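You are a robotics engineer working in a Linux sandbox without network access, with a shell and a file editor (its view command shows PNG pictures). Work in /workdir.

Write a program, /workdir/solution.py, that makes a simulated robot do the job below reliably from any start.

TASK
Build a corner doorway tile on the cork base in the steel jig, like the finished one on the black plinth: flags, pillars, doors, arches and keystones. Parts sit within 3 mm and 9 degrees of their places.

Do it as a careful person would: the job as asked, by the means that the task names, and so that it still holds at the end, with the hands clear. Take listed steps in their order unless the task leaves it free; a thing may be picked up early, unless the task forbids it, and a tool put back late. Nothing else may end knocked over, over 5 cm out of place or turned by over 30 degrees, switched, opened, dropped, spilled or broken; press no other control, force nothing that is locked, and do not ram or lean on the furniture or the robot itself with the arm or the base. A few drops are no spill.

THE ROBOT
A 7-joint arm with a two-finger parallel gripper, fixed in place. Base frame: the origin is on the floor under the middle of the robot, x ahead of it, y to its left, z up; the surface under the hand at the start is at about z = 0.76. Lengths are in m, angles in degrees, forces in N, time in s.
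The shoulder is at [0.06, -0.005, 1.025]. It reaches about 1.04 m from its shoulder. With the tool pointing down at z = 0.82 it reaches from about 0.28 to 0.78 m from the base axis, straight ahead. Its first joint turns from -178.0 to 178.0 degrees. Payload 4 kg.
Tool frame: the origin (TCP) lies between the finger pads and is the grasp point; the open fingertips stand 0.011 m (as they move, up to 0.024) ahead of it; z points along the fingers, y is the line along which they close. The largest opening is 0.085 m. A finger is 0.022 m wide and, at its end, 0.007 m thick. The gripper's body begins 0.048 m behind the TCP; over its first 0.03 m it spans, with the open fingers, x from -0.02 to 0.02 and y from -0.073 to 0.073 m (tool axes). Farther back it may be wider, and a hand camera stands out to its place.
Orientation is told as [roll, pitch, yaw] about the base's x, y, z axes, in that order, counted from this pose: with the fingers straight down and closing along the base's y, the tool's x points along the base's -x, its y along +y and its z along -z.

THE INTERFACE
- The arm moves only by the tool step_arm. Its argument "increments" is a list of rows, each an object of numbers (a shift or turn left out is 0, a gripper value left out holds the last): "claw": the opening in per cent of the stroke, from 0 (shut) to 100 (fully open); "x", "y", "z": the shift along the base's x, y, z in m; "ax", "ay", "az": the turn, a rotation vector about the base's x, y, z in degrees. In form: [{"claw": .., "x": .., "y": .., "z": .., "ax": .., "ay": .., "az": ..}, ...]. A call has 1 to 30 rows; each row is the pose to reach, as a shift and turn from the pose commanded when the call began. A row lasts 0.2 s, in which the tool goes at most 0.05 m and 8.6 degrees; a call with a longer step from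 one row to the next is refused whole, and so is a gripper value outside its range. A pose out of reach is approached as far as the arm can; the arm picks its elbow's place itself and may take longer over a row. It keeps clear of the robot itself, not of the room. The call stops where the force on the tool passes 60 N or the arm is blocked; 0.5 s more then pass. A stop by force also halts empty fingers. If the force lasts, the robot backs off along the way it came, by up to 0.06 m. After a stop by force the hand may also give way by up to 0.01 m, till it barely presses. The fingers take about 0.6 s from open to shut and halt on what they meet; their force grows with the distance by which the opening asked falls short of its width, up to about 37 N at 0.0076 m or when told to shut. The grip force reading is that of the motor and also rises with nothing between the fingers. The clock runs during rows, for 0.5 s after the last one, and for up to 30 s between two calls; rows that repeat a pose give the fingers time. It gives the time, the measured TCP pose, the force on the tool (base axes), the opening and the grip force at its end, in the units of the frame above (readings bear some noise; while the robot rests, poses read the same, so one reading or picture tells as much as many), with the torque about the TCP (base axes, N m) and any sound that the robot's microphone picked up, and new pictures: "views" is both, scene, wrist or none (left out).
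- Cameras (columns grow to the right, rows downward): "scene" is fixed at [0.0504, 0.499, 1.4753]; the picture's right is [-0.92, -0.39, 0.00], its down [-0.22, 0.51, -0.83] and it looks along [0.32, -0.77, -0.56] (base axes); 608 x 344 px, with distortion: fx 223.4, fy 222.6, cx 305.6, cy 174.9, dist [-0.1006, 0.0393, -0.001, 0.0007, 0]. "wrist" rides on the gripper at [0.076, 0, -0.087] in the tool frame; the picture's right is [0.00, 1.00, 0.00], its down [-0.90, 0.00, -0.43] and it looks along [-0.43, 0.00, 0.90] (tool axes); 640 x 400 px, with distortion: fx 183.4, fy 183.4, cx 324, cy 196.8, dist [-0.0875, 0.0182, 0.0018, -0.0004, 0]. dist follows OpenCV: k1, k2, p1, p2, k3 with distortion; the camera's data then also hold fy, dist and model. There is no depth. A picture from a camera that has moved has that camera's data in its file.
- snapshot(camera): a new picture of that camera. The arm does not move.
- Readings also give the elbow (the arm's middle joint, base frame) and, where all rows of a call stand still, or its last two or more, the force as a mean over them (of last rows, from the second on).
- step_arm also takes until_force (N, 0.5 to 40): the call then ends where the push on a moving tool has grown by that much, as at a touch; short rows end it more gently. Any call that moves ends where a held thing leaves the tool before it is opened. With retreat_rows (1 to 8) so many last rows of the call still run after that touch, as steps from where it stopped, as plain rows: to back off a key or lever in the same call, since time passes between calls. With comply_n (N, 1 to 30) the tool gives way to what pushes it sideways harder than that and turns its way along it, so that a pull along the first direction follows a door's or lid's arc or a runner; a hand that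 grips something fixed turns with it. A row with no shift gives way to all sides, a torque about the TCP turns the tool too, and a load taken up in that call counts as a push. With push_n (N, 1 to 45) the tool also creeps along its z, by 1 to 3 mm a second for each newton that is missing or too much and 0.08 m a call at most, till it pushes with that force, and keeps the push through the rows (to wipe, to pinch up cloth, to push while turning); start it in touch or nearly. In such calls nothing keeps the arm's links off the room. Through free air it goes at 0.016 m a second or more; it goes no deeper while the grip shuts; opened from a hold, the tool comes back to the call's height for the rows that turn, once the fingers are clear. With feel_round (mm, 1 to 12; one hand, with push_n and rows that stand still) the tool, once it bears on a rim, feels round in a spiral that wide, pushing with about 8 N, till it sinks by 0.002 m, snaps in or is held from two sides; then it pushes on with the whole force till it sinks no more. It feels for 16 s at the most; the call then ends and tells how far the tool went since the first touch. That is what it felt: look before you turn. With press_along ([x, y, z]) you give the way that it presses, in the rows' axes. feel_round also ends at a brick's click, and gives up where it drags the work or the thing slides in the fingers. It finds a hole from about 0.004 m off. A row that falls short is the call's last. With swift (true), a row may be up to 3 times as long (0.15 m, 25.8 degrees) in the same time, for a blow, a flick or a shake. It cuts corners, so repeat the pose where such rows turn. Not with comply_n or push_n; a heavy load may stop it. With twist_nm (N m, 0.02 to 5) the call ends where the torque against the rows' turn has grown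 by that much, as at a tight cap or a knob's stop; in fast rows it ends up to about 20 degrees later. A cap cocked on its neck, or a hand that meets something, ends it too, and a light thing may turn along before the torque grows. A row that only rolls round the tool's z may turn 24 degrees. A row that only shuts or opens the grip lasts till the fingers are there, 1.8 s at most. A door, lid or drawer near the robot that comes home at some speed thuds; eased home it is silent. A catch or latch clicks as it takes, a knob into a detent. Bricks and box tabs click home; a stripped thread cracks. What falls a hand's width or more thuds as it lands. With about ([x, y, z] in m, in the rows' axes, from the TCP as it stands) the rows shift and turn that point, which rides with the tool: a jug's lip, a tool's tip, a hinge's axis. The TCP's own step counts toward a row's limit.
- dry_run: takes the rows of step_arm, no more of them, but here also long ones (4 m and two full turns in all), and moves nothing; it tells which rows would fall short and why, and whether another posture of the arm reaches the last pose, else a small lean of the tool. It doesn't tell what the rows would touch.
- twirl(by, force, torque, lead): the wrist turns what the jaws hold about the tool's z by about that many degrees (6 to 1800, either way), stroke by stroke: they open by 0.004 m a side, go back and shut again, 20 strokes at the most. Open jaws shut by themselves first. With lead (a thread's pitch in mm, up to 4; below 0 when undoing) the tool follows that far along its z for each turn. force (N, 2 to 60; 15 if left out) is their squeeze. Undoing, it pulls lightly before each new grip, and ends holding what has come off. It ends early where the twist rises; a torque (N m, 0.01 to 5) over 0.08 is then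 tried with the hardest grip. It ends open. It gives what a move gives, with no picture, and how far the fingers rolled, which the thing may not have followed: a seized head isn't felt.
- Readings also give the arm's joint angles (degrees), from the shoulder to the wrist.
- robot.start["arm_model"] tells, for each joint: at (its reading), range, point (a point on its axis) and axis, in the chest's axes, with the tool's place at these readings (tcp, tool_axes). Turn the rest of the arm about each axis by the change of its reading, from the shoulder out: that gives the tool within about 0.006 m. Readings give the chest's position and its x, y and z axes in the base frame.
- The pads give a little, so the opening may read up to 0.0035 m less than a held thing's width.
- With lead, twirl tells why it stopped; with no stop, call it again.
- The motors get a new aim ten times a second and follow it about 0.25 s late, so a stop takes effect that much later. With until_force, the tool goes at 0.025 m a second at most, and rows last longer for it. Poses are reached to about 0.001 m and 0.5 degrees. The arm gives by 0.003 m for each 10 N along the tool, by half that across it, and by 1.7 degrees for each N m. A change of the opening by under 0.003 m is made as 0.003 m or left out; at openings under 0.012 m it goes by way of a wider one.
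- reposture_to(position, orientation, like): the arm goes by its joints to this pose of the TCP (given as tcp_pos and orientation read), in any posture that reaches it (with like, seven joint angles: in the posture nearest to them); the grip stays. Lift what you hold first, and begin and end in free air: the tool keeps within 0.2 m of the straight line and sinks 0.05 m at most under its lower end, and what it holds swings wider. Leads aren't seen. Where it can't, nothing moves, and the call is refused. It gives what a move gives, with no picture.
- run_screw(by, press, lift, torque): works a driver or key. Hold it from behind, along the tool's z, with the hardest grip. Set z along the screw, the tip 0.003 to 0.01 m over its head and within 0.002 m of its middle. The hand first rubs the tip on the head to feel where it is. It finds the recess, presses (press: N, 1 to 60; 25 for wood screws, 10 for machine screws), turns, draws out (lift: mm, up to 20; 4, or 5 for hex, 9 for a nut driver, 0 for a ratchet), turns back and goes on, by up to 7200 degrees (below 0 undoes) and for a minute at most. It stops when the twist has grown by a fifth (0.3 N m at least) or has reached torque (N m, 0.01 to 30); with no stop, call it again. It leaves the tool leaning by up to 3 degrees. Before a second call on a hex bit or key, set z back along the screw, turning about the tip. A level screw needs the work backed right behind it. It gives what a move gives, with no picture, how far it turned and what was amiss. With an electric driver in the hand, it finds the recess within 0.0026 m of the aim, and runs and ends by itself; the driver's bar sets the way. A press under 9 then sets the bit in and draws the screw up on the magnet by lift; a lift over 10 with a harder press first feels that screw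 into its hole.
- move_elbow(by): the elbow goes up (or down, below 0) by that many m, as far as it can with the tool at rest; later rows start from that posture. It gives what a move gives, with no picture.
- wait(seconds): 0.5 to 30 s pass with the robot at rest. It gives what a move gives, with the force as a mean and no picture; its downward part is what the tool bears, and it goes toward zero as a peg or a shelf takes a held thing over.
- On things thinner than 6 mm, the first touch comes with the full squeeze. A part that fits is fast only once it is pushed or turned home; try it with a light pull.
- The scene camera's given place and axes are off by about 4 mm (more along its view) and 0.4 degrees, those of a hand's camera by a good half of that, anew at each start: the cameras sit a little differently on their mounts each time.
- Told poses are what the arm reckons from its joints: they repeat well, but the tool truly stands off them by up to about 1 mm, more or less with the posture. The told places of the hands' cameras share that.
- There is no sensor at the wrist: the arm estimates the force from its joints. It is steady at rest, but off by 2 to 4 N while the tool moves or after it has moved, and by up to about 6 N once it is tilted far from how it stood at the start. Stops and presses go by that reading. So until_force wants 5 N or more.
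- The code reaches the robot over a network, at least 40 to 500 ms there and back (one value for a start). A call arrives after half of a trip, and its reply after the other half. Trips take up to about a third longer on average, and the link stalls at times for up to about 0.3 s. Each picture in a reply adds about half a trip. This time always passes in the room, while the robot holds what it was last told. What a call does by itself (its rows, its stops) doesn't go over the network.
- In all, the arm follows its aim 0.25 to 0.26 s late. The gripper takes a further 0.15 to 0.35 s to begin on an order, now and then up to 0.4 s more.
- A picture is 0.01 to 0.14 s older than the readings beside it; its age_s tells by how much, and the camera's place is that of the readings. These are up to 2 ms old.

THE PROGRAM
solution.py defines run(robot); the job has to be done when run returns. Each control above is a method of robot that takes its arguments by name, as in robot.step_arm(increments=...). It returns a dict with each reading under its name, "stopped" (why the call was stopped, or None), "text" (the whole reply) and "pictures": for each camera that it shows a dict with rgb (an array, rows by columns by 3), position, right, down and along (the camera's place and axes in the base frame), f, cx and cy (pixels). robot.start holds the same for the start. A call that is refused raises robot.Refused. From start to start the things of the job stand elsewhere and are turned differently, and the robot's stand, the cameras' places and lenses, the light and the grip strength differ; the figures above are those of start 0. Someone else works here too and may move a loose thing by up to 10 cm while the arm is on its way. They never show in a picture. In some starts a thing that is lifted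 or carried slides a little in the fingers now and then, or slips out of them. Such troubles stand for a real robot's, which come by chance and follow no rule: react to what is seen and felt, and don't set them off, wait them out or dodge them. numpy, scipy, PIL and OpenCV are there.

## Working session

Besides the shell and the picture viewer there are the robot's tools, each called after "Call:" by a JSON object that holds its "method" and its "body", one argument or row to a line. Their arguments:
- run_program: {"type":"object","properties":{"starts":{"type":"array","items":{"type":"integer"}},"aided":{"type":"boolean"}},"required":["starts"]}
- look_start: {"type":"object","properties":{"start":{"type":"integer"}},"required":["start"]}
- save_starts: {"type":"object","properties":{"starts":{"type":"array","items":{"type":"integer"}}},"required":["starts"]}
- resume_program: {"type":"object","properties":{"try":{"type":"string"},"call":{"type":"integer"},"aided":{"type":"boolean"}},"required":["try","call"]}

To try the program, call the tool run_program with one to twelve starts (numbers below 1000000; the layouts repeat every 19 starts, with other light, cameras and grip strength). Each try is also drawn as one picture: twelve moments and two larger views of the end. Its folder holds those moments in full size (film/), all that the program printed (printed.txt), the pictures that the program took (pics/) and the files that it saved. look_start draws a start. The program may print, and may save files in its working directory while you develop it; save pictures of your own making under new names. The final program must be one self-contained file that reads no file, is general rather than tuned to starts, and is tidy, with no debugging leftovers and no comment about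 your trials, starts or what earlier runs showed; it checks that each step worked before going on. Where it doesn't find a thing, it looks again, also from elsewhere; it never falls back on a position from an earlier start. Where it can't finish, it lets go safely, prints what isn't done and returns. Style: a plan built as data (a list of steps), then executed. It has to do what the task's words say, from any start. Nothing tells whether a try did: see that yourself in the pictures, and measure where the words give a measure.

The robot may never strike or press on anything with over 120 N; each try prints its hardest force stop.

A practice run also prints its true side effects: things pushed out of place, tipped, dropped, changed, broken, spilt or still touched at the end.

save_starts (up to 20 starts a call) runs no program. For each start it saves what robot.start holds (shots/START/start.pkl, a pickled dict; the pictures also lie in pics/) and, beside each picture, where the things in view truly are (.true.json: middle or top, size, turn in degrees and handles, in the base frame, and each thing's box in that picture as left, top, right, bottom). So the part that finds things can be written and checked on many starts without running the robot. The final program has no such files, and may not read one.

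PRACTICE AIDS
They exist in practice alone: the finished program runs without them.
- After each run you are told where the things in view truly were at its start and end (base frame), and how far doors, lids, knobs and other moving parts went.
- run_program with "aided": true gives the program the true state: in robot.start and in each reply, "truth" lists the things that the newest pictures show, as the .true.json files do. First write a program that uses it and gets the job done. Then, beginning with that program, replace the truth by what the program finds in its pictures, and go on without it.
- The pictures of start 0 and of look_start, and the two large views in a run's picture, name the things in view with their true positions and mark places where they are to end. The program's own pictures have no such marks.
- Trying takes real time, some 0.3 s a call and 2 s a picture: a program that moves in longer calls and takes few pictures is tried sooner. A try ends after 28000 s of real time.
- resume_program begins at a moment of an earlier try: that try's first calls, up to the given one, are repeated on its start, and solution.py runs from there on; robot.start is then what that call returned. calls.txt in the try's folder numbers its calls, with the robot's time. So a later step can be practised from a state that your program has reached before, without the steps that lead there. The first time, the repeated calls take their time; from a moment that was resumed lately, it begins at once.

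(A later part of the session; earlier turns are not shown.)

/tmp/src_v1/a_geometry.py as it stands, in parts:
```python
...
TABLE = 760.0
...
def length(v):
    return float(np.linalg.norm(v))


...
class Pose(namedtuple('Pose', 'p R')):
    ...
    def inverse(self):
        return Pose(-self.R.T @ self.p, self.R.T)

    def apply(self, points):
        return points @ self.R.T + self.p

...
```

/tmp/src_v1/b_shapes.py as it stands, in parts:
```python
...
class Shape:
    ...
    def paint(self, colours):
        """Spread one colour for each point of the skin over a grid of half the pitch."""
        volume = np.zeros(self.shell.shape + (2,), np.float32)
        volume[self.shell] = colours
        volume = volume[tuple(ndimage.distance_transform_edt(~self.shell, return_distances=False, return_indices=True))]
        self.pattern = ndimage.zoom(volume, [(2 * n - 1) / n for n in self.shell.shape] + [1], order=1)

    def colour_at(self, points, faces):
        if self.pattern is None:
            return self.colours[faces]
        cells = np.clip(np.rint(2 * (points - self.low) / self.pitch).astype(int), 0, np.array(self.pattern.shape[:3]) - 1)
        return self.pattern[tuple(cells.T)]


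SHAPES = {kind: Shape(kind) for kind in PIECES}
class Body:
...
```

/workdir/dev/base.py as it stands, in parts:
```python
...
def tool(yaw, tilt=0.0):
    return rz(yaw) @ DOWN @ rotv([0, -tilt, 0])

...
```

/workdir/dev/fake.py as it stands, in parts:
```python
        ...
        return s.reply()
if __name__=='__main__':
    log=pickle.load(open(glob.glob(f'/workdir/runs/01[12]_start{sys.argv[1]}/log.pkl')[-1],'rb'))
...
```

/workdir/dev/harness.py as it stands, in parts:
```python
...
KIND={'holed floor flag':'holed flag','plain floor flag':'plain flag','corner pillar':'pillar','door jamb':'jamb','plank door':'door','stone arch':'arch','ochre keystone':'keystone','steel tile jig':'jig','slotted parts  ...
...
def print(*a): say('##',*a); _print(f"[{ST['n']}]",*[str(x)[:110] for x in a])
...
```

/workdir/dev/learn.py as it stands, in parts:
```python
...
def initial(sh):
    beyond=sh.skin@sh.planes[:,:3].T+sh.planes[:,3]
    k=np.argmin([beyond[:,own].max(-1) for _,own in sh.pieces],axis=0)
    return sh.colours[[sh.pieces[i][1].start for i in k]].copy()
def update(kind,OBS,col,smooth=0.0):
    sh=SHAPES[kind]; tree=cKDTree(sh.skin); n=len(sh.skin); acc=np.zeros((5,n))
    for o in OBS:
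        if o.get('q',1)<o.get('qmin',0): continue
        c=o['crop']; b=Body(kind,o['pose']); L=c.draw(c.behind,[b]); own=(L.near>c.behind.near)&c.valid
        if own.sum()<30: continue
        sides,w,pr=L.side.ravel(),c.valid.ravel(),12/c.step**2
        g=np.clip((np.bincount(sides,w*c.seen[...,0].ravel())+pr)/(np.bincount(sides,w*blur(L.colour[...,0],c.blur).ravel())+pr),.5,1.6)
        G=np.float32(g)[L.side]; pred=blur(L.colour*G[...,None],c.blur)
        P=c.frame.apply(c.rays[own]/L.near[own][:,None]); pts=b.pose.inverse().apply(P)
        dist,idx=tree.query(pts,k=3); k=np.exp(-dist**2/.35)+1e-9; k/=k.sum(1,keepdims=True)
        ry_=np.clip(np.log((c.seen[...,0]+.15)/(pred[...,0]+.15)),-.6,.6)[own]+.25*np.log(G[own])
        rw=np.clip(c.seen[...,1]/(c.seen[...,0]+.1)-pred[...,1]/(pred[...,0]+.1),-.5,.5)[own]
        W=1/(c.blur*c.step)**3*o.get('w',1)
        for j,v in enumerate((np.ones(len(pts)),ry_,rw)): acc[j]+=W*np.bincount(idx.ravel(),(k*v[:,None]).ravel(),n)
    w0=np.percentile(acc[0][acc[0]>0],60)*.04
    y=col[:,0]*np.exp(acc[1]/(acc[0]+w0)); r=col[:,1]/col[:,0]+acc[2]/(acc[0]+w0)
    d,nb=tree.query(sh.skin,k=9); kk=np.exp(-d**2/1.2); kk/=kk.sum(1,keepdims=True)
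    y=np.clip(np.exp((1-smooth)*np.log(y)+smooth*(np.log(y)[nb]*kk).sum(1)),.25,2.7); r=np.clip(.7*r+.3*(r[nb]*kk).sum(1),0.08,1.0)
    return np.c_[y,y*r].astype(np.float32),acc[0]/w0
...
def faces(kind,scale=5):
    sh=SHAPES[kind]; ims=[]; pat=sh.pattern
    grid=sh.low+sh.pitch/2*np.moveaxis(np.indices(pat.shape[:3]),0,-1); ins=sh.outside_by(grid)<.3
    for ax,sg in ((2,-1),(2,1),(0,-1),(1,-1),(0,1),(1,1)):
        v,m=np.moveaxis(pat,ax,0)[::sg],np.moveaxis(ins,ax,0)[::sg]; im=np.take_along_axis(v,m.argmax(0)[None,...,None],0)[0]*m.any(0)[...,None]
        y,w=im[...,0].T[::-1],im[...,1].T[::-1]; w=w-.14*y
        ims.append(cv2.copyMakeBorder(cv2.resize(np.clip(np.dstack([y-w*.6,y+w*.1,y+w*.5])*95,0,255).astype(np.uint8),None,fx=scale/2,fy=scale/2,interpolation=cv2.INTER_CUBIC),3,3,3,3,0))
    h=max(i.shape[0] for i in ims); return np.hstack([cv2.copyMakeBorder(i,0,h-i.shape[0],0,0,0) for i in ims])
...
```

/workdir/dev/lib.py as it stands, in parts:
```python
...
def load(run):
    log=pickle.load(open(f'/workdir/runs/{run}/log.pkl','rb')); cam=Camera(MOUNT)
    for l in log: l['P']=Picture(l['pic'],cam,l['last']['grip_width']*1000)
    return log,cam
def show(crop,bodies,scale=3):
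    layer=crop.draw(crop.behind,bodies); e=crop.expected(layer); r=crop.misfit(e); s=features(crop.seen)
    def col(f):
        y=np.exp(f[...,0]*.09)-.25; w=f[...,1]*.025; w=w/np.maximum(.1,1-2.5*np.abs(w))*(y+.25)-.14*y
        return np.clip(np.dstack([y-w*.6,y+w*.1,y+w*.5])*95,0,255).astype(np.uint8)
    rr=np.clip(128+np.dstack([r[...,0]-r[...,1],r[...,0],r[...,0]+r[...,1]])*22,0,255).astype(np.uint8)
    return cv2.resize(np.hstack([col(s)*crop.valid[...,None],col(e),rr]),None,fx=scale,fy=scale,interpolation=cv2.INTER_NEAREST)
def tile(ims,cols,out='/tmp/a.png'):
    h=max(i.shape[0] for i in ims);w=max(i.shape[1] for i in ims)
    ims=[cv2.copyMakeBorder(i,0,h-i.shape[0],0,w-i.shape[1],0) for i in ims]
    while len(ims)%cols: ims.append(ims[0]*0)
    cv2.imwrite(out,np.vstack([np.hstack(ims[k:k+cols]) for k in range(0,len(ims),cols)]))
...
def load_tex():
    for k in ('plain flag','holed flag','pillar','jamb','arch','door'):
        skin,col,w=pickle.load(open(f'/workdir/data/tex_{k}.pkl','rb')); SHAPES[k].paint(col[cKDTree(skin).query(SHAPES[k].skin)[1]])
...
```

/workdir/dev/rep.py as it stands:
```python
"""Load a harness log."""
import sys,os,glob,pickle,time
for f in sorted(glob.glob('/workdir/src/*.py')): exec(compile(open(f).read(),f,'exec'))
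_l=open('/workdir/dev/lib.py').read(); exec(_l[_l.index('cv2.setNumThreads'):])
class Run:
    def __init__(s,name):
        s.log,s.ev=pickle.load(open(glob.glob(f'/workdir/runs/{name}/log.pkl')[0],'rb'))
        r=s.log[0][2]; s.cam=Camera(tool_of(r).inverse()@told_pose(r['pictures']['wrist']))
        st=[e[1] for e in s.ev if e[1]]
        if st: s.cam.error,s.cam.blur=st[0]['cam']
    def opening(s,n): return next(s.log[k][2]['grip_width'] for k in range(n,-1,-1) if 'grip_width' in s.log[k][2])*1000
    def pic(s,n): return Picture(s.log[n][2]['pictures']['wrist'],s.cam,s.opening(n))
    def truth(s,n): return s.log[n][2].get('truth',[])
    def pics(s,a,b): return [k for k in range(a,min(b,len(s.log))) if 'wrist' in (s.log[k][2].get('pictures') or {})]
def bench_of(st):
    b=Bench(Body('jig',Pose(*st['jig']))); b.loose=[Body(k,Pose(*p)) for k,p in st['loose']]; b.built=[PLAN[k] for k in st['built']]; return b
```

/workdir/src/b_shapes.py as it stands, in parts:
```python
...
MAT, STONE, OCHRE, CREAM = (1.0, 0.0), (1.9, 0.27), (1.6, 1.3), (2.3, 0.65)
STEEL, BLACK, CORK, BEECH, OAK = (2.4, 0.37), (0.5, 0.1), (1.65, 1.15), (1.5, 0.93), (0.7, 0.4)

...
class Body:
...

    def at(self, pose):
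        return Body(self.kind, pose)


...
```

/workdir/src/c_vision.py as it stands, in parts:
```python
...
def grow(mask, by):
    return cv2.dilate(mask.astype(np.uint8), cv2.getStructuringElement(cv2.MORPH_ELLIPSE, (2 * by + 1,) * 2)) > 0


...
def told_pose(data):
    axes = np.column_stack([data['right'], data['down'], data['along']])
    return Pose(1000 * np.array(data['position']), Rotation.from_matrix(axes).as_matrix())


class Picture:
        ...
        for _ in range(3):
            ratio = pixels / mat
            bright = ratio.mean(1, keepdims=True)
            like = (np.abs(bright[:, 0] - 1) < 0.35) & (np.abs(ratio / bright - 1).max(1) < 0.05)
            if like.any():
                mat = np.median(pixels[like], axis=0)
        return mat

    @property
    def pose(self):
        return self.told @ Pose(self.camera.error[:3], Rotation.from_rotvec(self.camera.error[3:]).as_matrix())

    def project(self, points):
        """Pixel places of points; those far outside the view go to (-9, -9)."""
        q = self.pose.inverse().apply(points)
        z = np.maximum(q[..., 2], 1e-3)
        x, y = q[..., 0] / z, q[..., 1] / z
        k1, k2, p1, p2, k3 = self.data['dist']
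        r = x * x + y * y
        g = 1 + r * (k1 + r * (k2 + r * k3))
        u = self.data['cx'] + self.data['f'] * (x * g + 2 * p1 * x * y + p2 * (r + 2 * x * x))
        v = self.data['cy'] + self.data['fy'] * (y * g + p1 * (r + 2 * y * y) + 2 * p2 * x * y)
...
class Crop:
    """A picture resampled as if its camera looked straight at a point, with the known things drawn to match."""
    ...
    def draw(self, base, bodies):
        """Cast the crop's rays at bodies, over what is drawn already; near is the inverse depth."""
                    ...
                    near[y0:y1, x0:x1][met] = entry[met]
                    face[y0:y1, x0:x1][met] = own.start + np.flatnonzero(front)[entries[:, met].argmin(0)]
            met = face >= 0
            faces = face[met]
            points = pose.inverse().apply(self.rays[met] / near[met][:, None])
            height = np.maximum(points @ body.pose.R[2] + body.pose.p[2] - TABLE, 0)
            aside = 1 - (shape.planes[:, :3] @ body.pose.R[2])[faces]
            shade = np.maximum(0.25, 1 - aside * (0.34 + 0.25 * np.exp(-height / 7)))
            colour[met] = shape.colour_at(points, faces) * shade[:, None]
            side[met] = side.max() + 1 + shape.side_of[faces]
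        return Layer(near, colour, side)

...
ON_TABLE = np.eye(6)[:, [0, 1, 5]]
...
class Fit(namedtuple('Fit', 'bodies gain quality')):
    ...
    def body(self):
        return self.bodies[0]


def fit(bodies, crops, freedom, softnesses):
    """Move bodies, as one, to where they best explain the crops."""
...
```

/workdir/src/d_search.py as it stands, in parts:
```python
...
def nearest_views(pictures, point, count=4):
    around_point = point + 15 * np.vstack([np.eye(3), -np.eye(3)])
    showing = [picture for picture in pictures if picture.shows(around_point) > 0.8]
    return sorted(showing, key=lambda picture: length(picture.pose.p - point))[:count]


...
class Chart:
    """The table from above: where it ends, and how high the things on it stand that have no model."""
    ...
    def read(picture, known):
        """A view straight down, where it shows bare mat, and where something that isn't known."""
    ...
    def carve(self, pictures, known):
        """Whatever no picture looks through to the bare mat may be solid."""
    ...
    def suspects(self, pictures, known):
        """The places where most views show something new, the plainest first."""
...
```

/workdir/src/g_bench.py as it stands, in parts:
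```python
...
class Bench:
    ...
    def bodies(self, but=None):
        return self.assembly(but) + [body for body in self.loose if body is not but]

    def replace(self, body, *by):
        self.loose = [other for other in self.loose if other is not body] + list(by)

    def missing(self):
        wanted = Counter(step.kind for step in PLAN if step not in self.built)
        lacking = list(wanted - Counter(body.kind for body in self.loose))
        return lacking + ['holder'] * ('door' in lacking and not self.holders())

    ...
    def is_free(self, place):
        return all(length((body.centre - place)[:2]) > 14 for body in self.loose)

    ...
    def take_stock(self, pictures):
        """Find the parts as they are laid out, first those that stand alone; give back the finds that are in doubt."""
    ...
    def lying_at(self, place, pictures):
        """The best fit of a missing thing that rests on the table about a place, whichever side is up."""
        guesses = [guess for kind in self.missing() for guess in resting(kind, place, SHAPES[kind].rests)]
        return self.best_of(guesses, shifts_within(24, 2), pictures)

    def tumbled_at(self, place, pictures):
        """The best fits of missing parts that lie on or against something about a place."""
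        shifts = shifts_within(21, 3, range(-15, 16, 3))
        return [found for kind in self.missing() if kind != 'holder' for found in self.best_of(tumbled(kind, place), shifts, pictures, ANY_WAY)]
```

```bash
cd /workdir; cat > dev/resurvey.py <<'E'
"""resurvey.py RUN [k...]: replay the first survey and later ones from a harness log."""
exec(open('/workdir/dev/rep.py').read())
def sweep_of(R,first,end):
    c=[n for n in R.pics(0,end+1)]; P=lambda n:told_pose(R.log[n][2]['pictures']['wrist']).p
    for i in range(len(c)-15,-1,-1):
        if all(length(P(a)-P(b))<6 for a,b in zip(c[i:i+15],first)): return c[i:i+15],c[i+15:]
def true_parts(R,ns):
    return {(KIND[t['name']],tuple(t['centre']),t['tilt']) for n in ns for t in R.truth(n) if t['name'] in KIND}
def report(f,T,b):
    t=min([t for t in T if t[0]==f.body.kind] or [('',(0,0,0),0)],key=lambda t:length(np.array(t[1])*1000-f.body.centre))
    return f"{f.body.kind} q {f.quality:.2f} at {b.jig.pose.inverse().apply(f.body.centre).round()} up {f.body.pose.R[2]} tilt {f.body.tilt:.0f}/{t[2]} err {length(np.array(t[1])*1000-f.body.centre):.1f}"
def start(R):
    S=[e[1] for e in R.ev if e[0]=='survey']; allp=R.pics(1,S[0]['n']+1)
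    k=next(i for i in range(len(allp)) if i>=7 and abs(R.pic(allp[i]).tool.p[2]-925)<4); first=allp[k:k+15]
    pics=[R.pic(n) for n in allp[k-8:k+15]]; b=Bench(Body('jig',Pose(*S[0]['jig']))); b.chart=Chart(b.jig.pose.p,pics)
    return S,first,pics,b
if __name__=='__main__':
    R=Run(sys.argv[1]); S,first,pics,b=start(R); ks=[int(k) for k in sys.argv[2:]]
    if 0 in ks:
        T=true_parts(R,first); adm=b.admit
        def admit(fs):
            for f in sorted(fs,key=lambda f:-f.quality):
                if f.quality>.3 and b.is_free(f.body.centre): print('  ',report(f,T,b))
            adm(fs)
        b.admit=admit; t=time.time(); b.take_stock(pics); print('missing',b.missing(),time.time()-t)
    chart=b.chart; b0=bench_of(S[0]); chart.first_views=[chart.read(R.pic(n),b0.bodies())[0] for n in first]; chart.carve(pics,b0.bodies())
    for k in ks:
        if k==0: continue
        ns,close=sweep_of(R,first,S[k]['n']); pics=[R.pic(n) for n in ns]; T=true_parts(R,ns)
        b=bench_of(S[k]); b.chart=chart; prev=bench_of(S[k-1])
        b.loose=[x for x in b.loose if any(o.kind==x.kind and length(o.centre-x.centre)<4 for o in prev.loose) and any(length(np.array(t[1])*1000-x.centre)<6 for t in T)]
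        print('survey',k,'missing',b.missing(),[(t[0],b.jig.pose.inverse().apply(np.array(t[1])*1000).round(),t[2]) for t in T if t[0]!='jig' and all(length(np.array(t[1])*1000-x.centre)>4 for x in b.bodies())])
        t=time.time()
        for place in chart.suspects(pics,b.bodies()):
            print(' suspect',b.jig.pose.inverse().apply(place).round(),f'{time.time()-t:.0f}s')
            cl=[R.pic(n) for n in close]
            for f in b.lying_at(place,pics+cl)+(b.tumbled_at(place,pics+cl) if os.environ.get('TUMBLE') else []): print('    ',report(f,T,b))
E
export OMP_NUM_THREADS=1 OPENBLAS_NUM_THREADS=1; (python3 dev/resurvey.py 014_start202 0 2 5 7 > /tmp/o1 2>&1 &  TUMBLE=1 python3 dev/resurvey.py 014_start200 0 1 > /tmp/o2 2>&1; wait); cat /tmp/o1 /tmp/o2
```

```text
   holed flag q 0.86 at [  37. -125.    4.] up [0. 0. 1.] tilt 0/0 err 1.0
   plain flag q 0.86 at [-105.   72.    4.] up [0. 0. 1.] tilt 0/0 err 0.9
   holed flag q 0.83 at [-125. -116.    4.] up [0. 0. 1.] tilt 0/0 err 0.9
   holed flag q 0.82 at [ 161. -131.    4.] up [0. 0. 1.] tilt 0/0 err 0.4
   keystone q 0.81 at [-182.   -3.    8.] up [0. 0. 1.] tilt 0/0 err 0.8
   jamb q 0.80 at [306.  -5.  28.] up [0. 0. 1.] tilt 0/0 err 0.8
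   arch q 0.79 at [136.  -3.  13.] up [0. 0. 1.] tilt 0/0 err 0.8
   holder q 0.76 at [221. -19.   9.] up [0. 0. 1.] tilt 0/0 err 0.6
   arch q 0.76 at [-194. -119.   13.] up [0. 0. 1.] tilt 0/0 err 1.4
   jamb q 0.72 at [-59. -93.  28.] up [0. 0. 1.] tilt 0/0 err 0.8
   pillar q 0.71 at [ 107. -105.   38.] up [0. 0. 1.] tilt 0/0 err 0.7
   plain flag q 0.51 at [423. 183.   4.] up [0. 0. 1.] tilt 0/0 err 537.9
   plain flag q 0.44 at [422.  99.   4.] up [0. 0. 1.] tilt 0/0 err 526.2
   plain flag q 0.34 at [-224.  247.    4.] up [0. 0. 1.] tilt 0/0 err 212.3
   door q 0.56 at [225.   2.  34.] up [0. 0. 1.] tilt 0/0 err 1.5
   door q 0.54 at [217. -39.  34.] up [0. 0. 1.] tilt 0/0 err 1.1
   keystone q 0.73 at [-206.   91.    8.] up [0. 0. 1.] tilt 0/0 err 1.3
   keystone q 0.73 at [-206.   91.    8.] up [0. 0. 1.] tilt 0/0 err 1.3
   keystone q 0.73 at [-206.   91.    8.] up [0. 0. 1.] tilt 0/0 err 1.3
   keystone q 0.73 at [-206.   91.    8.] up [0. 0. 1.] tilt 0/0 err 1.3
   keystone q 0.60 at [ 65. 237.   8.] up [0. 0. 1.] tilt 0/0 err 307.8
   keystone q 0.60 at [ 61. 232.   8.] up [0. 0. 1.] tilt 0/0 err 301.1
   keystone q 0.60 at [ 61. 232.   8.] up [0. 0. 1.] tilt 0/0 err 301.1
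   keystone q 0.59 at [-36. 272.   8.] up [0. 0. 1.] tilt 0/0 err 248.4
   keystone q 0.59 at [-29. 222.   8.] up [0. 0. 1.] tilt 0/0 err 220.5
   keystone q 0.59 at [-29. 222.   8.] up [0. 0. 1.] tilt 0/0 err 220.4
   keystone q 0.59 at [-36. 272.   8.] up [0. 0. 1.] tilt 0/0 err 248.3
   keystone q 0.58 at [ 11. 224.   8.] up [0. 0. 1.] tilt 0/0 err 254.3
   keystone q 0.58 at [ 11. 224.   8.] up [0. 0. 1.] tilt 0/0 err 254.6
   keystone q 0.58 at [ 45. 229.   8.] up [0. 0. 1.] tilt 0/0 err 285.7
   keystone q 0.57 at [-29. 222.   8.] up [0. 0. 1.] tilt 0/0 err 220.2
   keystone q 0.57 at [-26. 218.   8.] up [0. 0. 1.] tilt 0/0 err 220.6
   keystone q 0.56 at [ 56. 292.   8.] up [0. 0. 1.] tilt 0/0 err 330.2
   keystone q 0.55 at [-33. 240.   8.] up [0. 0. 1.] tilt 0/0 err 228.9
   keystone q 0.55 at [-22. 277.   8.] up [0. 0. 1.] tilt 0/0 err 261.6
   keystone q 0.54 at [ 56. 289.   8.] up [0. 0. 1.] tilt 0/0 err 328.5
   keystone q 0.52 at [ -1. 226.   8.] up [0. 0. 1.] tilt 0/0 err 245.5
   plain flag q 0.51 at [423. 183.   4.] up [0. 0. 1.] tilt 0/0 err 537.9
   keystone q 0.51 at [ 43. 288.   8.] up [0. 0. 1.] tilt 0/0 err 317.7
   keystone q 0.48 at [-442.   88.    8.] up [0. 0. 1.] tilt 0/0 err 236.6
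   keystone q 0.48 at [-446.   91.    8.] up [0. 0. 1.] tilt 0/0 err 240.7
   keystone q 0.47 at [-446.   92.    8.] up [0. 0. 1.] tilt 0/0 err 240.6
   keystone q 0.47 at [-324.   97.    8.] up [0. 0. 1.] tilt 0/0 err 119.0
   keystone q 0.45 at [-413.  113.    8.] up [0. 0. 1.] tilt 0/0 err 209.3
   keystone q 0.45 at [-376.  104.    8.] up [0. 0. 1.] tilt 0/0 err 171.3
   keystone q 0.45 at [-328.   96.    8.] up [0. 0. 1.] tilt 0/0 err 123.3
   plain flag q 0.44 at [422.  99.   4.] up [0. 0. 1.] tilt 0/0 err 526.2
   keystone q 0.44 at [-347.   73.    8.] up [0. 0. 1.] tilt 0/0 err 142.6
   keystone q 0.44 at [-361.   73.    8.] up [0. 0. 1.] tilt 0/0 err 156.5
   keystone q 0.44 at [-360.   73.    8.] up [0. 0. 1.] tilt 0/0 err 156.4
   keystone q 0.44 at [-365.   73.    8.] up [0. 0. 1.] tilt 0/0 err 160.5
   keystone q 0.42 at [-438.   77.    8.] up [0. 0. 1.] tilt 0/0 err 233.6
   keystone q 0.41 at [-328.  171.    8.] up [0. 0. 1.] tilt 0/0 err 147.3
   keystone q 0.40 at [-393.   77.    8.] up [0. 0. 1.] tilt 0/0 err 188.4
   keystone q 0.39 at [-328.  126.    8.] up [0. 0. 1.] tilt 0/0 err 128.3
   keystone q 0.39 at [-328.  127.    8.] up [0. 0. 1.] tilt 0/0 err 129.1
   keystone q 0.39 at [-348.  111.    8.] up [0. 0. 1.] tilt 0/0 err 144.4
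   keystone q 0.38 at [-329.  129.    8.] up [0. 0. 1.] tilt 0/0 err 129.9
   plain flag q 0.34 at [-224.  247.    4.] up [0. 0. 1.] tilt 0/0 err 212.3
missing [] 52.438612937927246
survey 2 missing ['holed flag'] [('holed flag', array([ 252., -118.,    4.]), 0)]
 suspect [ 249. -116.    8.] 2s
     holed flag q 0.86 at [ 251. -117.    4.] up [0. 0. 1.] tilt 0/0 err 1.0
 suspect [411. 211.  15.] 4s
     holed flag q 0.65 at [416. 205.   4.] up [ 0.  0. -1.] tilt 180/0 err 361.6
 suspect [-16.  11.  21.] 5s
     holed flag q 0.00 at [-16.  11.   4.] up [0. 0. 1.] tilt 0/0 err 33.3
 suspect [208.  24.  33.] 6s
     holed flag q 0.00 at [208.  24.   4.] up [0. 0. 1.] tilt 0/0 err 148.1
 suspect [221. -16.  29.] 8s
     holed flag q 0.00 at [221. -16.   4.] up [0. 0. 1.] tilt 0/0 err 106.4
 suspect [191. -19.  15.] 9s
     holed flag q 0.00 at [191. -19.   4.] up [0. 0. 1.] tilt 0/0 err 116.1
survey 5 missing ['door'] [('door', array([-124.,  141.,    3.]), 90)]
 suspect [-122.  143.    8.] 2s
     door q 0.18 at [-124.  142.    3.] up [ 0. -1.  0.] tilt 90/90 err 0.6
 suspect [212. -32.  18.] 5s
     door q 0.00 at [212. -32.  29.] up [0. 0. 1.] tilt 0/0 err 41.9
 suspect [45. 35. 13.] 6s
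     door q 0.00 at [45. 35. 29.] up [0. 0. 1.] tilt 0/0 err 189.0
 suspect [235.  17.  25.] 9s
     door q 0.00 at [235.  17.  29.] up [0. 0. 1.] tilt 0/0 err 13.8
 suspect [-35. -21.  36.] 10s
     door q 0.00 at [-35. -21.  29.] up [0. 0. 1.] tilt 0/90 err 187.1
 suspect [16. 31. 29.] 12s
     door q 0.00 at [16. 31. 29.] up [0. 0. 1.] tilt 0/90 err 180.8
survey 7 missing ['door'] [('door', array([-123.,  142.,    3.]), 90), ('door', array([-108.,  -15.,   30.]), 0)]
 suspect [-121.  144.    8.] 2s
     door q 0.18 at [-124.  142.    3.] up [ 0. -1.  0.] tilt 90/90 err 1.3
 suspect [-110.  -13.   11.] 4s
     door q 0.06 at [-109.  -14.   29.] up [0. 0. 1.] tilt 0/0 err 1.5
 suspect [226.   5.  19.] 6s
     door q 0.00 at [226.   5.  29.] up [0. 0. 1.] tilt 0/0 err 334.0
 suspect [211. -31.  15.] 7s
     door q 0.00 at [211. -31.  29.] up [0. 0. 1.] tilt 0/0 err 318.6
 suspect [46. 35. 12.] 9s
     door q 0.00 at [46. 35. 29.] up [0. 0. 1.] tilt 0/0 err 161.1
 suspect [16. 31. 31.] 10s
     door q 0.00 at [16. 31. 29.] up [0. 0. 1.] tilt 0/0 err 132.1
   holed flag q 0.90 at [122. -21.   4.] up [0. 0. 1.] tilt 0/0 err 0.4
   plain flag q 0.89 at [  65. -115.    4.] up [0. 0. 1.] tilt 0/0 err 0.4
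   keystone q 0.88 at [  56. -164.    8.] up [0. 0. 1.] tilt 0/0 err 1.2
   keystone q 0.88 at [  10. -158.    8.] up [0. 0. 1.] tilt 0/0 err 0.7
   holed flag q 0.87 at [-110.  115.    4.] up [0. 0. 1.] tilt 0/0 err 1.3
   holed flag q 0.86 at [-194. -122.    4.] up [0. 0. 1.] tilt 0/0 err 0.5
   arch q 0.80 at [373. -93.  13.] up [0. 0. 1.] tilt 0/0 err 0.8
   holder q 0.79 at [207.  24.   9.] up [0. 0. 1.] tilt 0/0 err 0.4
   arch q 0.78 at [-175.  -48.   13.] up [0. 0. 1.] tilt 0/0 err 1.7
   pillar q 0.78 at [ -65. -121.   38.] up [0. 0. 1.] tilt 0/0 err 0.8
   jamb q 0.78 at [263. -48.  28.] up [0. 0. 1.] tilt 0/0 err 1.2
   jamb q 0.78 at [-120.  -60.   28.] up [0. 0. 1.] tilt 0/0 err 0.8
   plain flag q 0.57 at [421. 182.   4.] up [0. 0. 1.] tilt 0/0 err 464.7
   plain flag q 0.48 at [421.  98.   4.] up [0. 0. 1.] tilt 0/0 err 415.8
   jamb q 0.41 at [-215.  238.   28.] up [0. 0. 1.] tilt 0/0 err 313.7
   door q 0.61 at [208.  45.  34.] up [0. 0. 1.] tilt 0/0 err 0.8
   door q 0.51 at [208.   3.  34.] up [0. 0. 1.] tilt 0/0 err 0.7
   plain flag q 0.57 at [421. 182.   4.] up [0. 0. 1.] tilt 0/0 err 464.7
   plain flag q 0.48 at [421.  98.   4.] up [0. 0. 1.] tilt 0/0 err 415.8
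   jamb q 0.41 at [-215.  238.   28.] up [0. 0. 1.] tilt 0/0 err 313.7
missing [] 34.520594120025635
survey 1 missing ['plain flag'] [('plain flag', array([ 20., -14.,  20.]), 13)]
 suspect [ 18. -11.  20.] 2s
     plain flag q 0.46 at [21. -9. 18.] up [ 0. -1.  0.] tilt 90/13 err 5.1
     plain flag q 0.84 at [ 21. -13.  19.] up [-0.01 -0.19  0.98] tilt 11/13 err 2.0
 suspect [-16.   7.  19.] 18s
     plain flag q 0.00 at [-16.   7.   4.] up [0. 0. 1.] tilt 0/13 err 44.6
     plain flag q 0.00 at [-16.   7.  19.] up [-0.14  0.    0.99] tilt 8/13 err 41.5
 suspect [188.  26.  24.] 32s
     plain flag q 0.00 at [188.  26.   4.] up [0. 0. 1.] tilt 0/13 err 174.1
     plain flag q 0.00 at [188.  26.  24.] up [-0.14  0.    0.99] tilt 8/13 err 173.4
 suspect [-38.  38.  14.] 47s
     plain flag q 0.00 at [-38.  38.   4.] up [0. 0. 1.] tilt 0/13 err 79.3
     plain flag q 0.00 at [-38.  38.  14.] up [-0.14  0.    0.99] tilt 8/13 err 77.9
 suspect [ 50. -41.  12.] 63s
     plain flag q 0.40 at [ 23. -16.  18.] up [-1.  0.  0.] tilt 90/13 err 4.7
     plain flag q 0.57 at [ 25. -15.  25.] up [-0.22 -0.59 -0.78] tilt 141/13 err 7.1
 suspect [209.  14.  25.] 79s
     plain flag q 0.00 at [209.  14.   4.] up [0. 0. 1.] tilt 0/13 err 191.8
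     plain flag q 0.00 at [209.  14.  25.] up [-0.14  0.    0.99] tilt 8/13 err 191.2
```

```bash
cd /workdir; cat > /tmp/v.py <<'E'
__name__='x'
exec(open('/workdir/dev/resurvey.py').read())
ims=[]
for run,k in (('014_start202',7),('014_start107',-1)):
  R=Run(run); S,first,pics,b=start(R); chart=b.chart; b0=bench_of(S[0]); chart.first_views=[chart.read(R.pic(n),b0.bodies())[0] for n in first]; chart.carve(pics,b0.bodies())
  ns,close=sweep_of(R,first,S[k]['n']); pics=[R.pic(n) for n in ns]; T=true_parts(R,ns); b=bench_of(S[k]); b.loose=[x for x in b.loose if x.kind!='door']
  for t in T:
    if t[0]=='door':
        c=np.array(t[1])*1000; f=b.lying_at(c,pics)[0]; print(report(f,T,b))
        for v in nearest_views(pics,c,3):
            cr=Crop(v,f.body.centre,48,.8,b.bodies()); ims.append(show(cr,[f.body],1)); own=cr.draw(cr.behind,[f.body]); m=~grow(own.near<=cr.behind.near,2)
            if m.any(): print(np.median(cr.seen[m],0),np.median(own.colour[m],0))
tile([cv2.resize(i,None,fx=1.5,fy=1.5) for i in ims],3)
E
export OMP_NUM_THREADS=1 OPENBLAS_NUM_THREADS=1; python3 /tmp/v.py
```

```text
door q 0.06 at [-109.  -14.   29.] up [0. 0. 1.] tilt 0/0 err 1.6
[0.73 0.13] [0.53 0.24]
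[0.36 0.07] [0.46 0.25]
[0.25 0.04] [0.34 0.25]
door q 0.18 at [-124.  142.    3.] up [ 0. -1.  0.] tilt 90/90 err 1.2
[0.85 0.18] [0.72 0.42]
[0.61 0.17] [0.72 0.42]
[1.03 0.2 ] [0.69 0.42]
door q -0.10 at [-130.   -1.   22.] up [-1.  0.  0.] tilt 90/90 err 0.5
[0.67 0.14] [0.43 0.27]
[0.72 0.15] [0.55 0.26]
[0.36 0.06] [0.45 0.28]
door q 0.04 at [-104.  148.   22.] up [1. 0. 0.] tilt 90/90 err 0.7
[0.85 0.19] [0.48 0.27]
[0.35 0.06] [0.45 0.27]
[0.3  0.06] [0.32 0.25]
```

View /tmp/a.png

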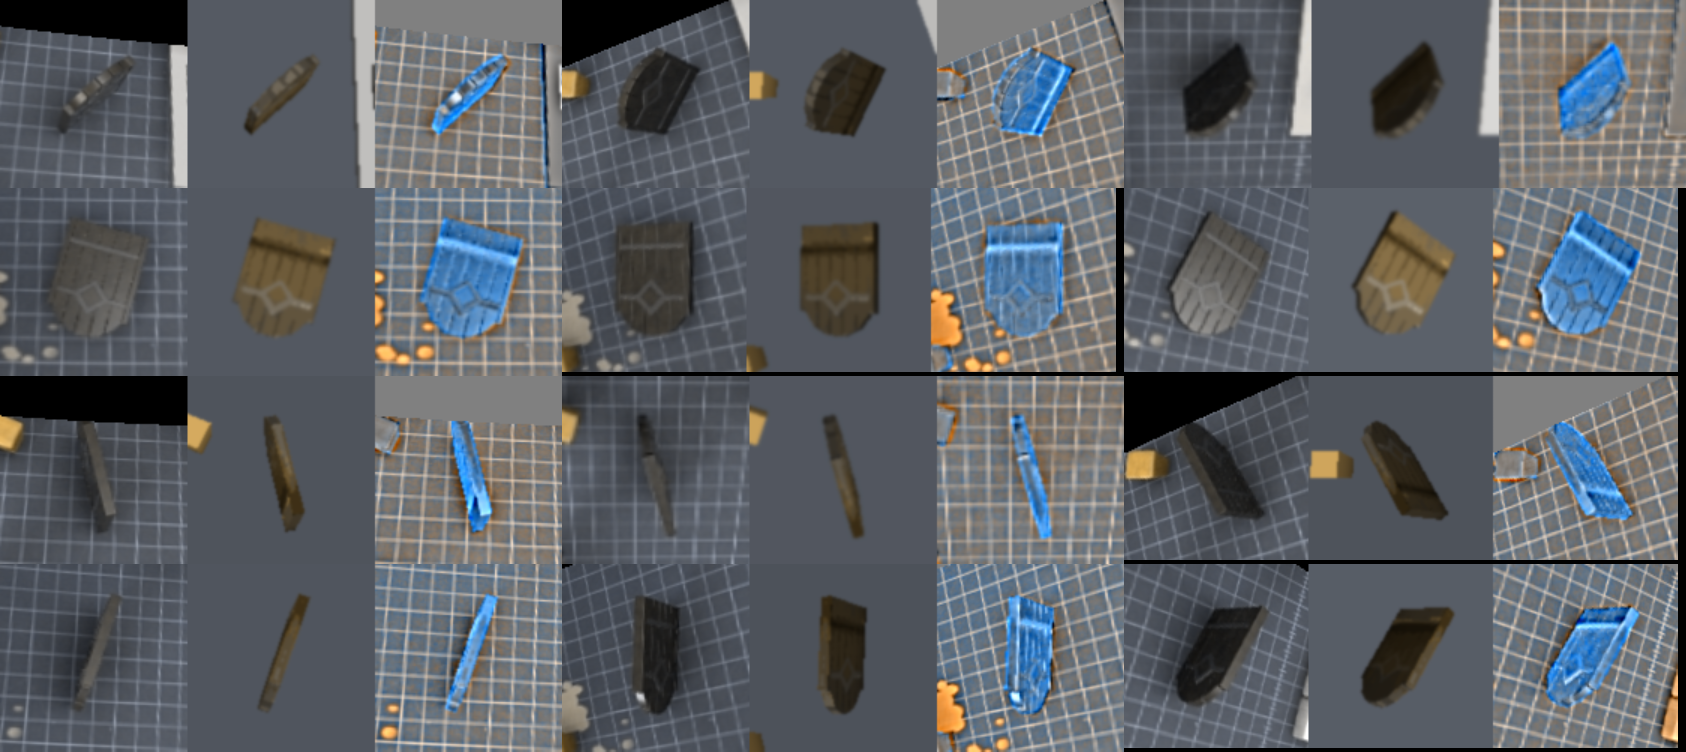

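```bash
cd /workdir; cat > dev/ed.py <<'E'
def sub(p,a,b):
    p='/workdir/'+p; s=open(p).read(); assert s.count(a)==1,(p,a,s.count(a)); open(p,'w').write(s.replace(a,b))
def between(p,a,b,new):
    p='/workdir/'+p; s=open(p).read(); i=s.index(a); j=s.index(b,i) if b else len(s); open(p,'w').write(s[:i]+new+s[j:])
A,B,C,D,E,F,G,H=('src/'+n+'.py' for n in 'a_geometry b_shapes c_vision d_search e_arm f_grasps g_bench h_job'.split())
E
python3 - <<'E'
exec(open('/workdir/dev/ed.py').read())
sub(B,"(1.5, 0.93), (0.7, 0.4)","(1.5, 0.93), (0.75, 0.17)")
sub(B,"    def at(self, pose):",'''    @property
    def glow(self):
        """The factors on its colour: the holder throws warm light on a door that stands in it."""
        return np.float32([1, 2.4 if self.kind == 'door' and abs(self.pose.p[2] - TABLE - 5) < 1 and self.tilt < 5 else 1])

    def at(self, pose):''')
sub(C,"shape.colour_at(points, faces) * shade[:, None]","shape.colour_at(points, faces) * body.glow * shade[:, None]")
E
cat > /tmp/v.py <<'E'
__name__='x'
exec(open('/workdir/dev/resurvey.py').read())
OBS=[]
for run,ks in (('014_start202',(5,6,7)),('014_start107',(-2,-1))):
 R=Run(run); S,first,pics,b=start(R)
 for k in ks:
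  ns,close=sweep_of(R,first,S[k]['n']); pics=[R.pic(n) for n in ns]; T=true_parts(R,ns); b=bench_of(S[k]); b.loose=[x for x in b.loose if x.kind!='door']
  for t in T:
    if t[0]=='door' and abs(t[1][2]-.795)>.002:
        c=np.array(t[1])*1000; f=b.lying_at(c,pics)[0]; print(report(f,T,b))
        if length(f.body.centre-c)<3:
          for v in nearest_views(pics,c,5):
            OBS.append(dict(crop=Crop(v,f.body.centre,48,.6,b.bodies()),pose=f.body.pose,w=3))
pickle.dump(OBS,open('/workdir/data/more_door_014.pkl','wb'))
E
cat > dev/learn2.py <<'E'
"""learn2.py KIND...: relearn with fixed poses from obs_ + more_ files."""
import sys; kinds=sys.argv[1:]; __name__='x'
exec(open('/workdir/dev/learn.py').read()); load_tex()
def mirrored(kind,col,w):
    sh=SHAPES[kind]; tree=cKDTree(sh.skin); num=0; den=0
    for m in ([1,1,1],[-1,1,1],[1,-1,1],[-1,-1,1]):
        k=tree.query(sh.skin*m)[1]; num=num+col[k]*(w[k,None]+.05); den=den+w[k,None]+.05
    return np.float32(num/den)
for kind in kinds:
    OBS=pickle.load(open(f'/workdir/data/obs_{kind}.pkl','rb'))
    for o,p in zip(OBS,pickle.load(open(f'/workdir/data/poses_{kind}.pkl','rb'))): o['pose']=p
    MORE=[o for f in sorted(glob.glob(f'/workdir/data/more_{kind}_*.pkl')) for o in pickle.load(open(f,'rb'))]
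    sh=SHAPES[kind]; col=initial(sh); sh.paint(col)
    for it in range(7):
        col,w=update(kind,OBS+MORE,col,.12)
        if kind=='door': col=mirrored(kind,col,w)
        sh.paint(col)
    for O in (OBS,MORE):
        if O: print(kind,len(O),np.percentile([fit([Body(kind,o['pose'])],[o['crop']],ON_TABLE,()).quality for o in O],[5,50,95]))
    pickle.dump((sh.skin,col,w),open(f'/workdir/data/tex_{kind}.pkl','wb')); cv2.imwrite(f'/tmp/tex_{kind}.png',faces(kind))
E
mkdir -p data/v1; cp data/tex_* data/v1/; export OMP_NUM_THREADS=1 OPENBLAS_NUM_THREADS=1; python3 /tmp/v.py; python3 dev/learn2.py door
```

```text
door q 0.18 at [-124.  142.    3.] up [ 0. -1.  0.] tilt 90/90 err 0.6
door q 0.18 at [-124.  142.    3.] up [ 0. -1.  0.] tilt 90/90 err 0.9
door q 0.18 at [-124.  142.    3.] up [ 0. -1.  0.] tilt 90/90 err 1.2
door q 0.06 at [-109.  -14.   29.] up [0. 0. 1.] tilt 0/0 err 1.6
door q 0.05 at [-104.  148.   22.] up [1. 0. 0.] tilt 90/90 err 0.7
door q -0.10 at [-130.   -1.   22.] up [-1.  0.  0.] tilt 90/90 err 0.5
door q 0.04 at [-104.  148.   22.] up [1. 0. 0.] tilt 90/90 err 0.7Traceback (most recent call last):
  File "/tmp/v.py", line 14, in <module>
    pickle.dump(OBS,open('/workdir/data/more_door_014.pkl','wb'))
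    ~~~~~~~~~~~^^^^^^^^^^^^^^^^^^^^^^^^^^^^^^^^^^^^^^^^^^^^^^^^^^
_pickle.PicklingError: Can't pickle <class 'x.Crop'>: import of module 'x' failed
Traceback (most recent call last):
  File "/workdir/dev/learn2.py", line 12, in <module>
    MORE=[o for f in sorted(glob.glob(f'/workdir/data/more_{kind}_*.pkl')) for o in pickle.load(open(f,'rb'))]
                                                                                    ~~~~~~~~~~~^^^^^^^^^^^^^^
EOFError: Ran out of input
```

View /tmp/tex_door.png

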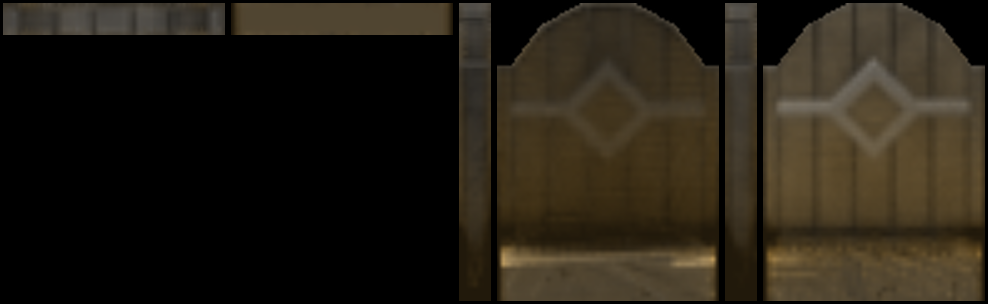

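```bash
cd /workdir; python3 - <<'E'
exec(open('/workdir/dev/ed.py').read())
between(B,"    @property\n    def glow","    def at(self",'''    @property
    def glow(self):
        """How much warm light falls on its sides from below: the holder throws that on a door that stands in it."""
        return 3.6 if self.kind == 'door' and abs(self.pose.p[2] - TABLE - 5) < 1 and self.tilt < 5 else 0.0

''')
sub(C,"shape.colour_at(points, faces) * body.glow * shade[:, None]","shape.colour_at(points, faces) * np.c_[shade, shade * (1 + body.glow * aside * np.exp(-height / 45))]")
sub('dev/learn.py',"        W=1/(c.blur*c.step)**3*o.get('w',1)\n","        W=1/(c.blur*c.step)**3*o.get('w',1)\n        if b.glow: k=k*(pts[:,2:]>21)\n")
for f in ('dev/learn.py','dev/resurvey.py'): sub(f,"if __name__=='__main__':","if not globals().get('LIB'):")
sub('dev/learn2.py',"__name__='x'","LIB=1")
E
sed -i "s/__name__='x'/LIB=1/" /tmp/v.py;  export OMP_NUM_THREADS=1 OPENBLAS_NUM_THREADS=1; python3 /tmp/v.py >/dev/null; python3 dev/learn2.py door; python3 dev/pack.py
```

```text
door 240 [0.45 0.61 0.73]
door 35 [0.38 0.7  0.87]
rms [0.40915766 0.42930034]
9798
```

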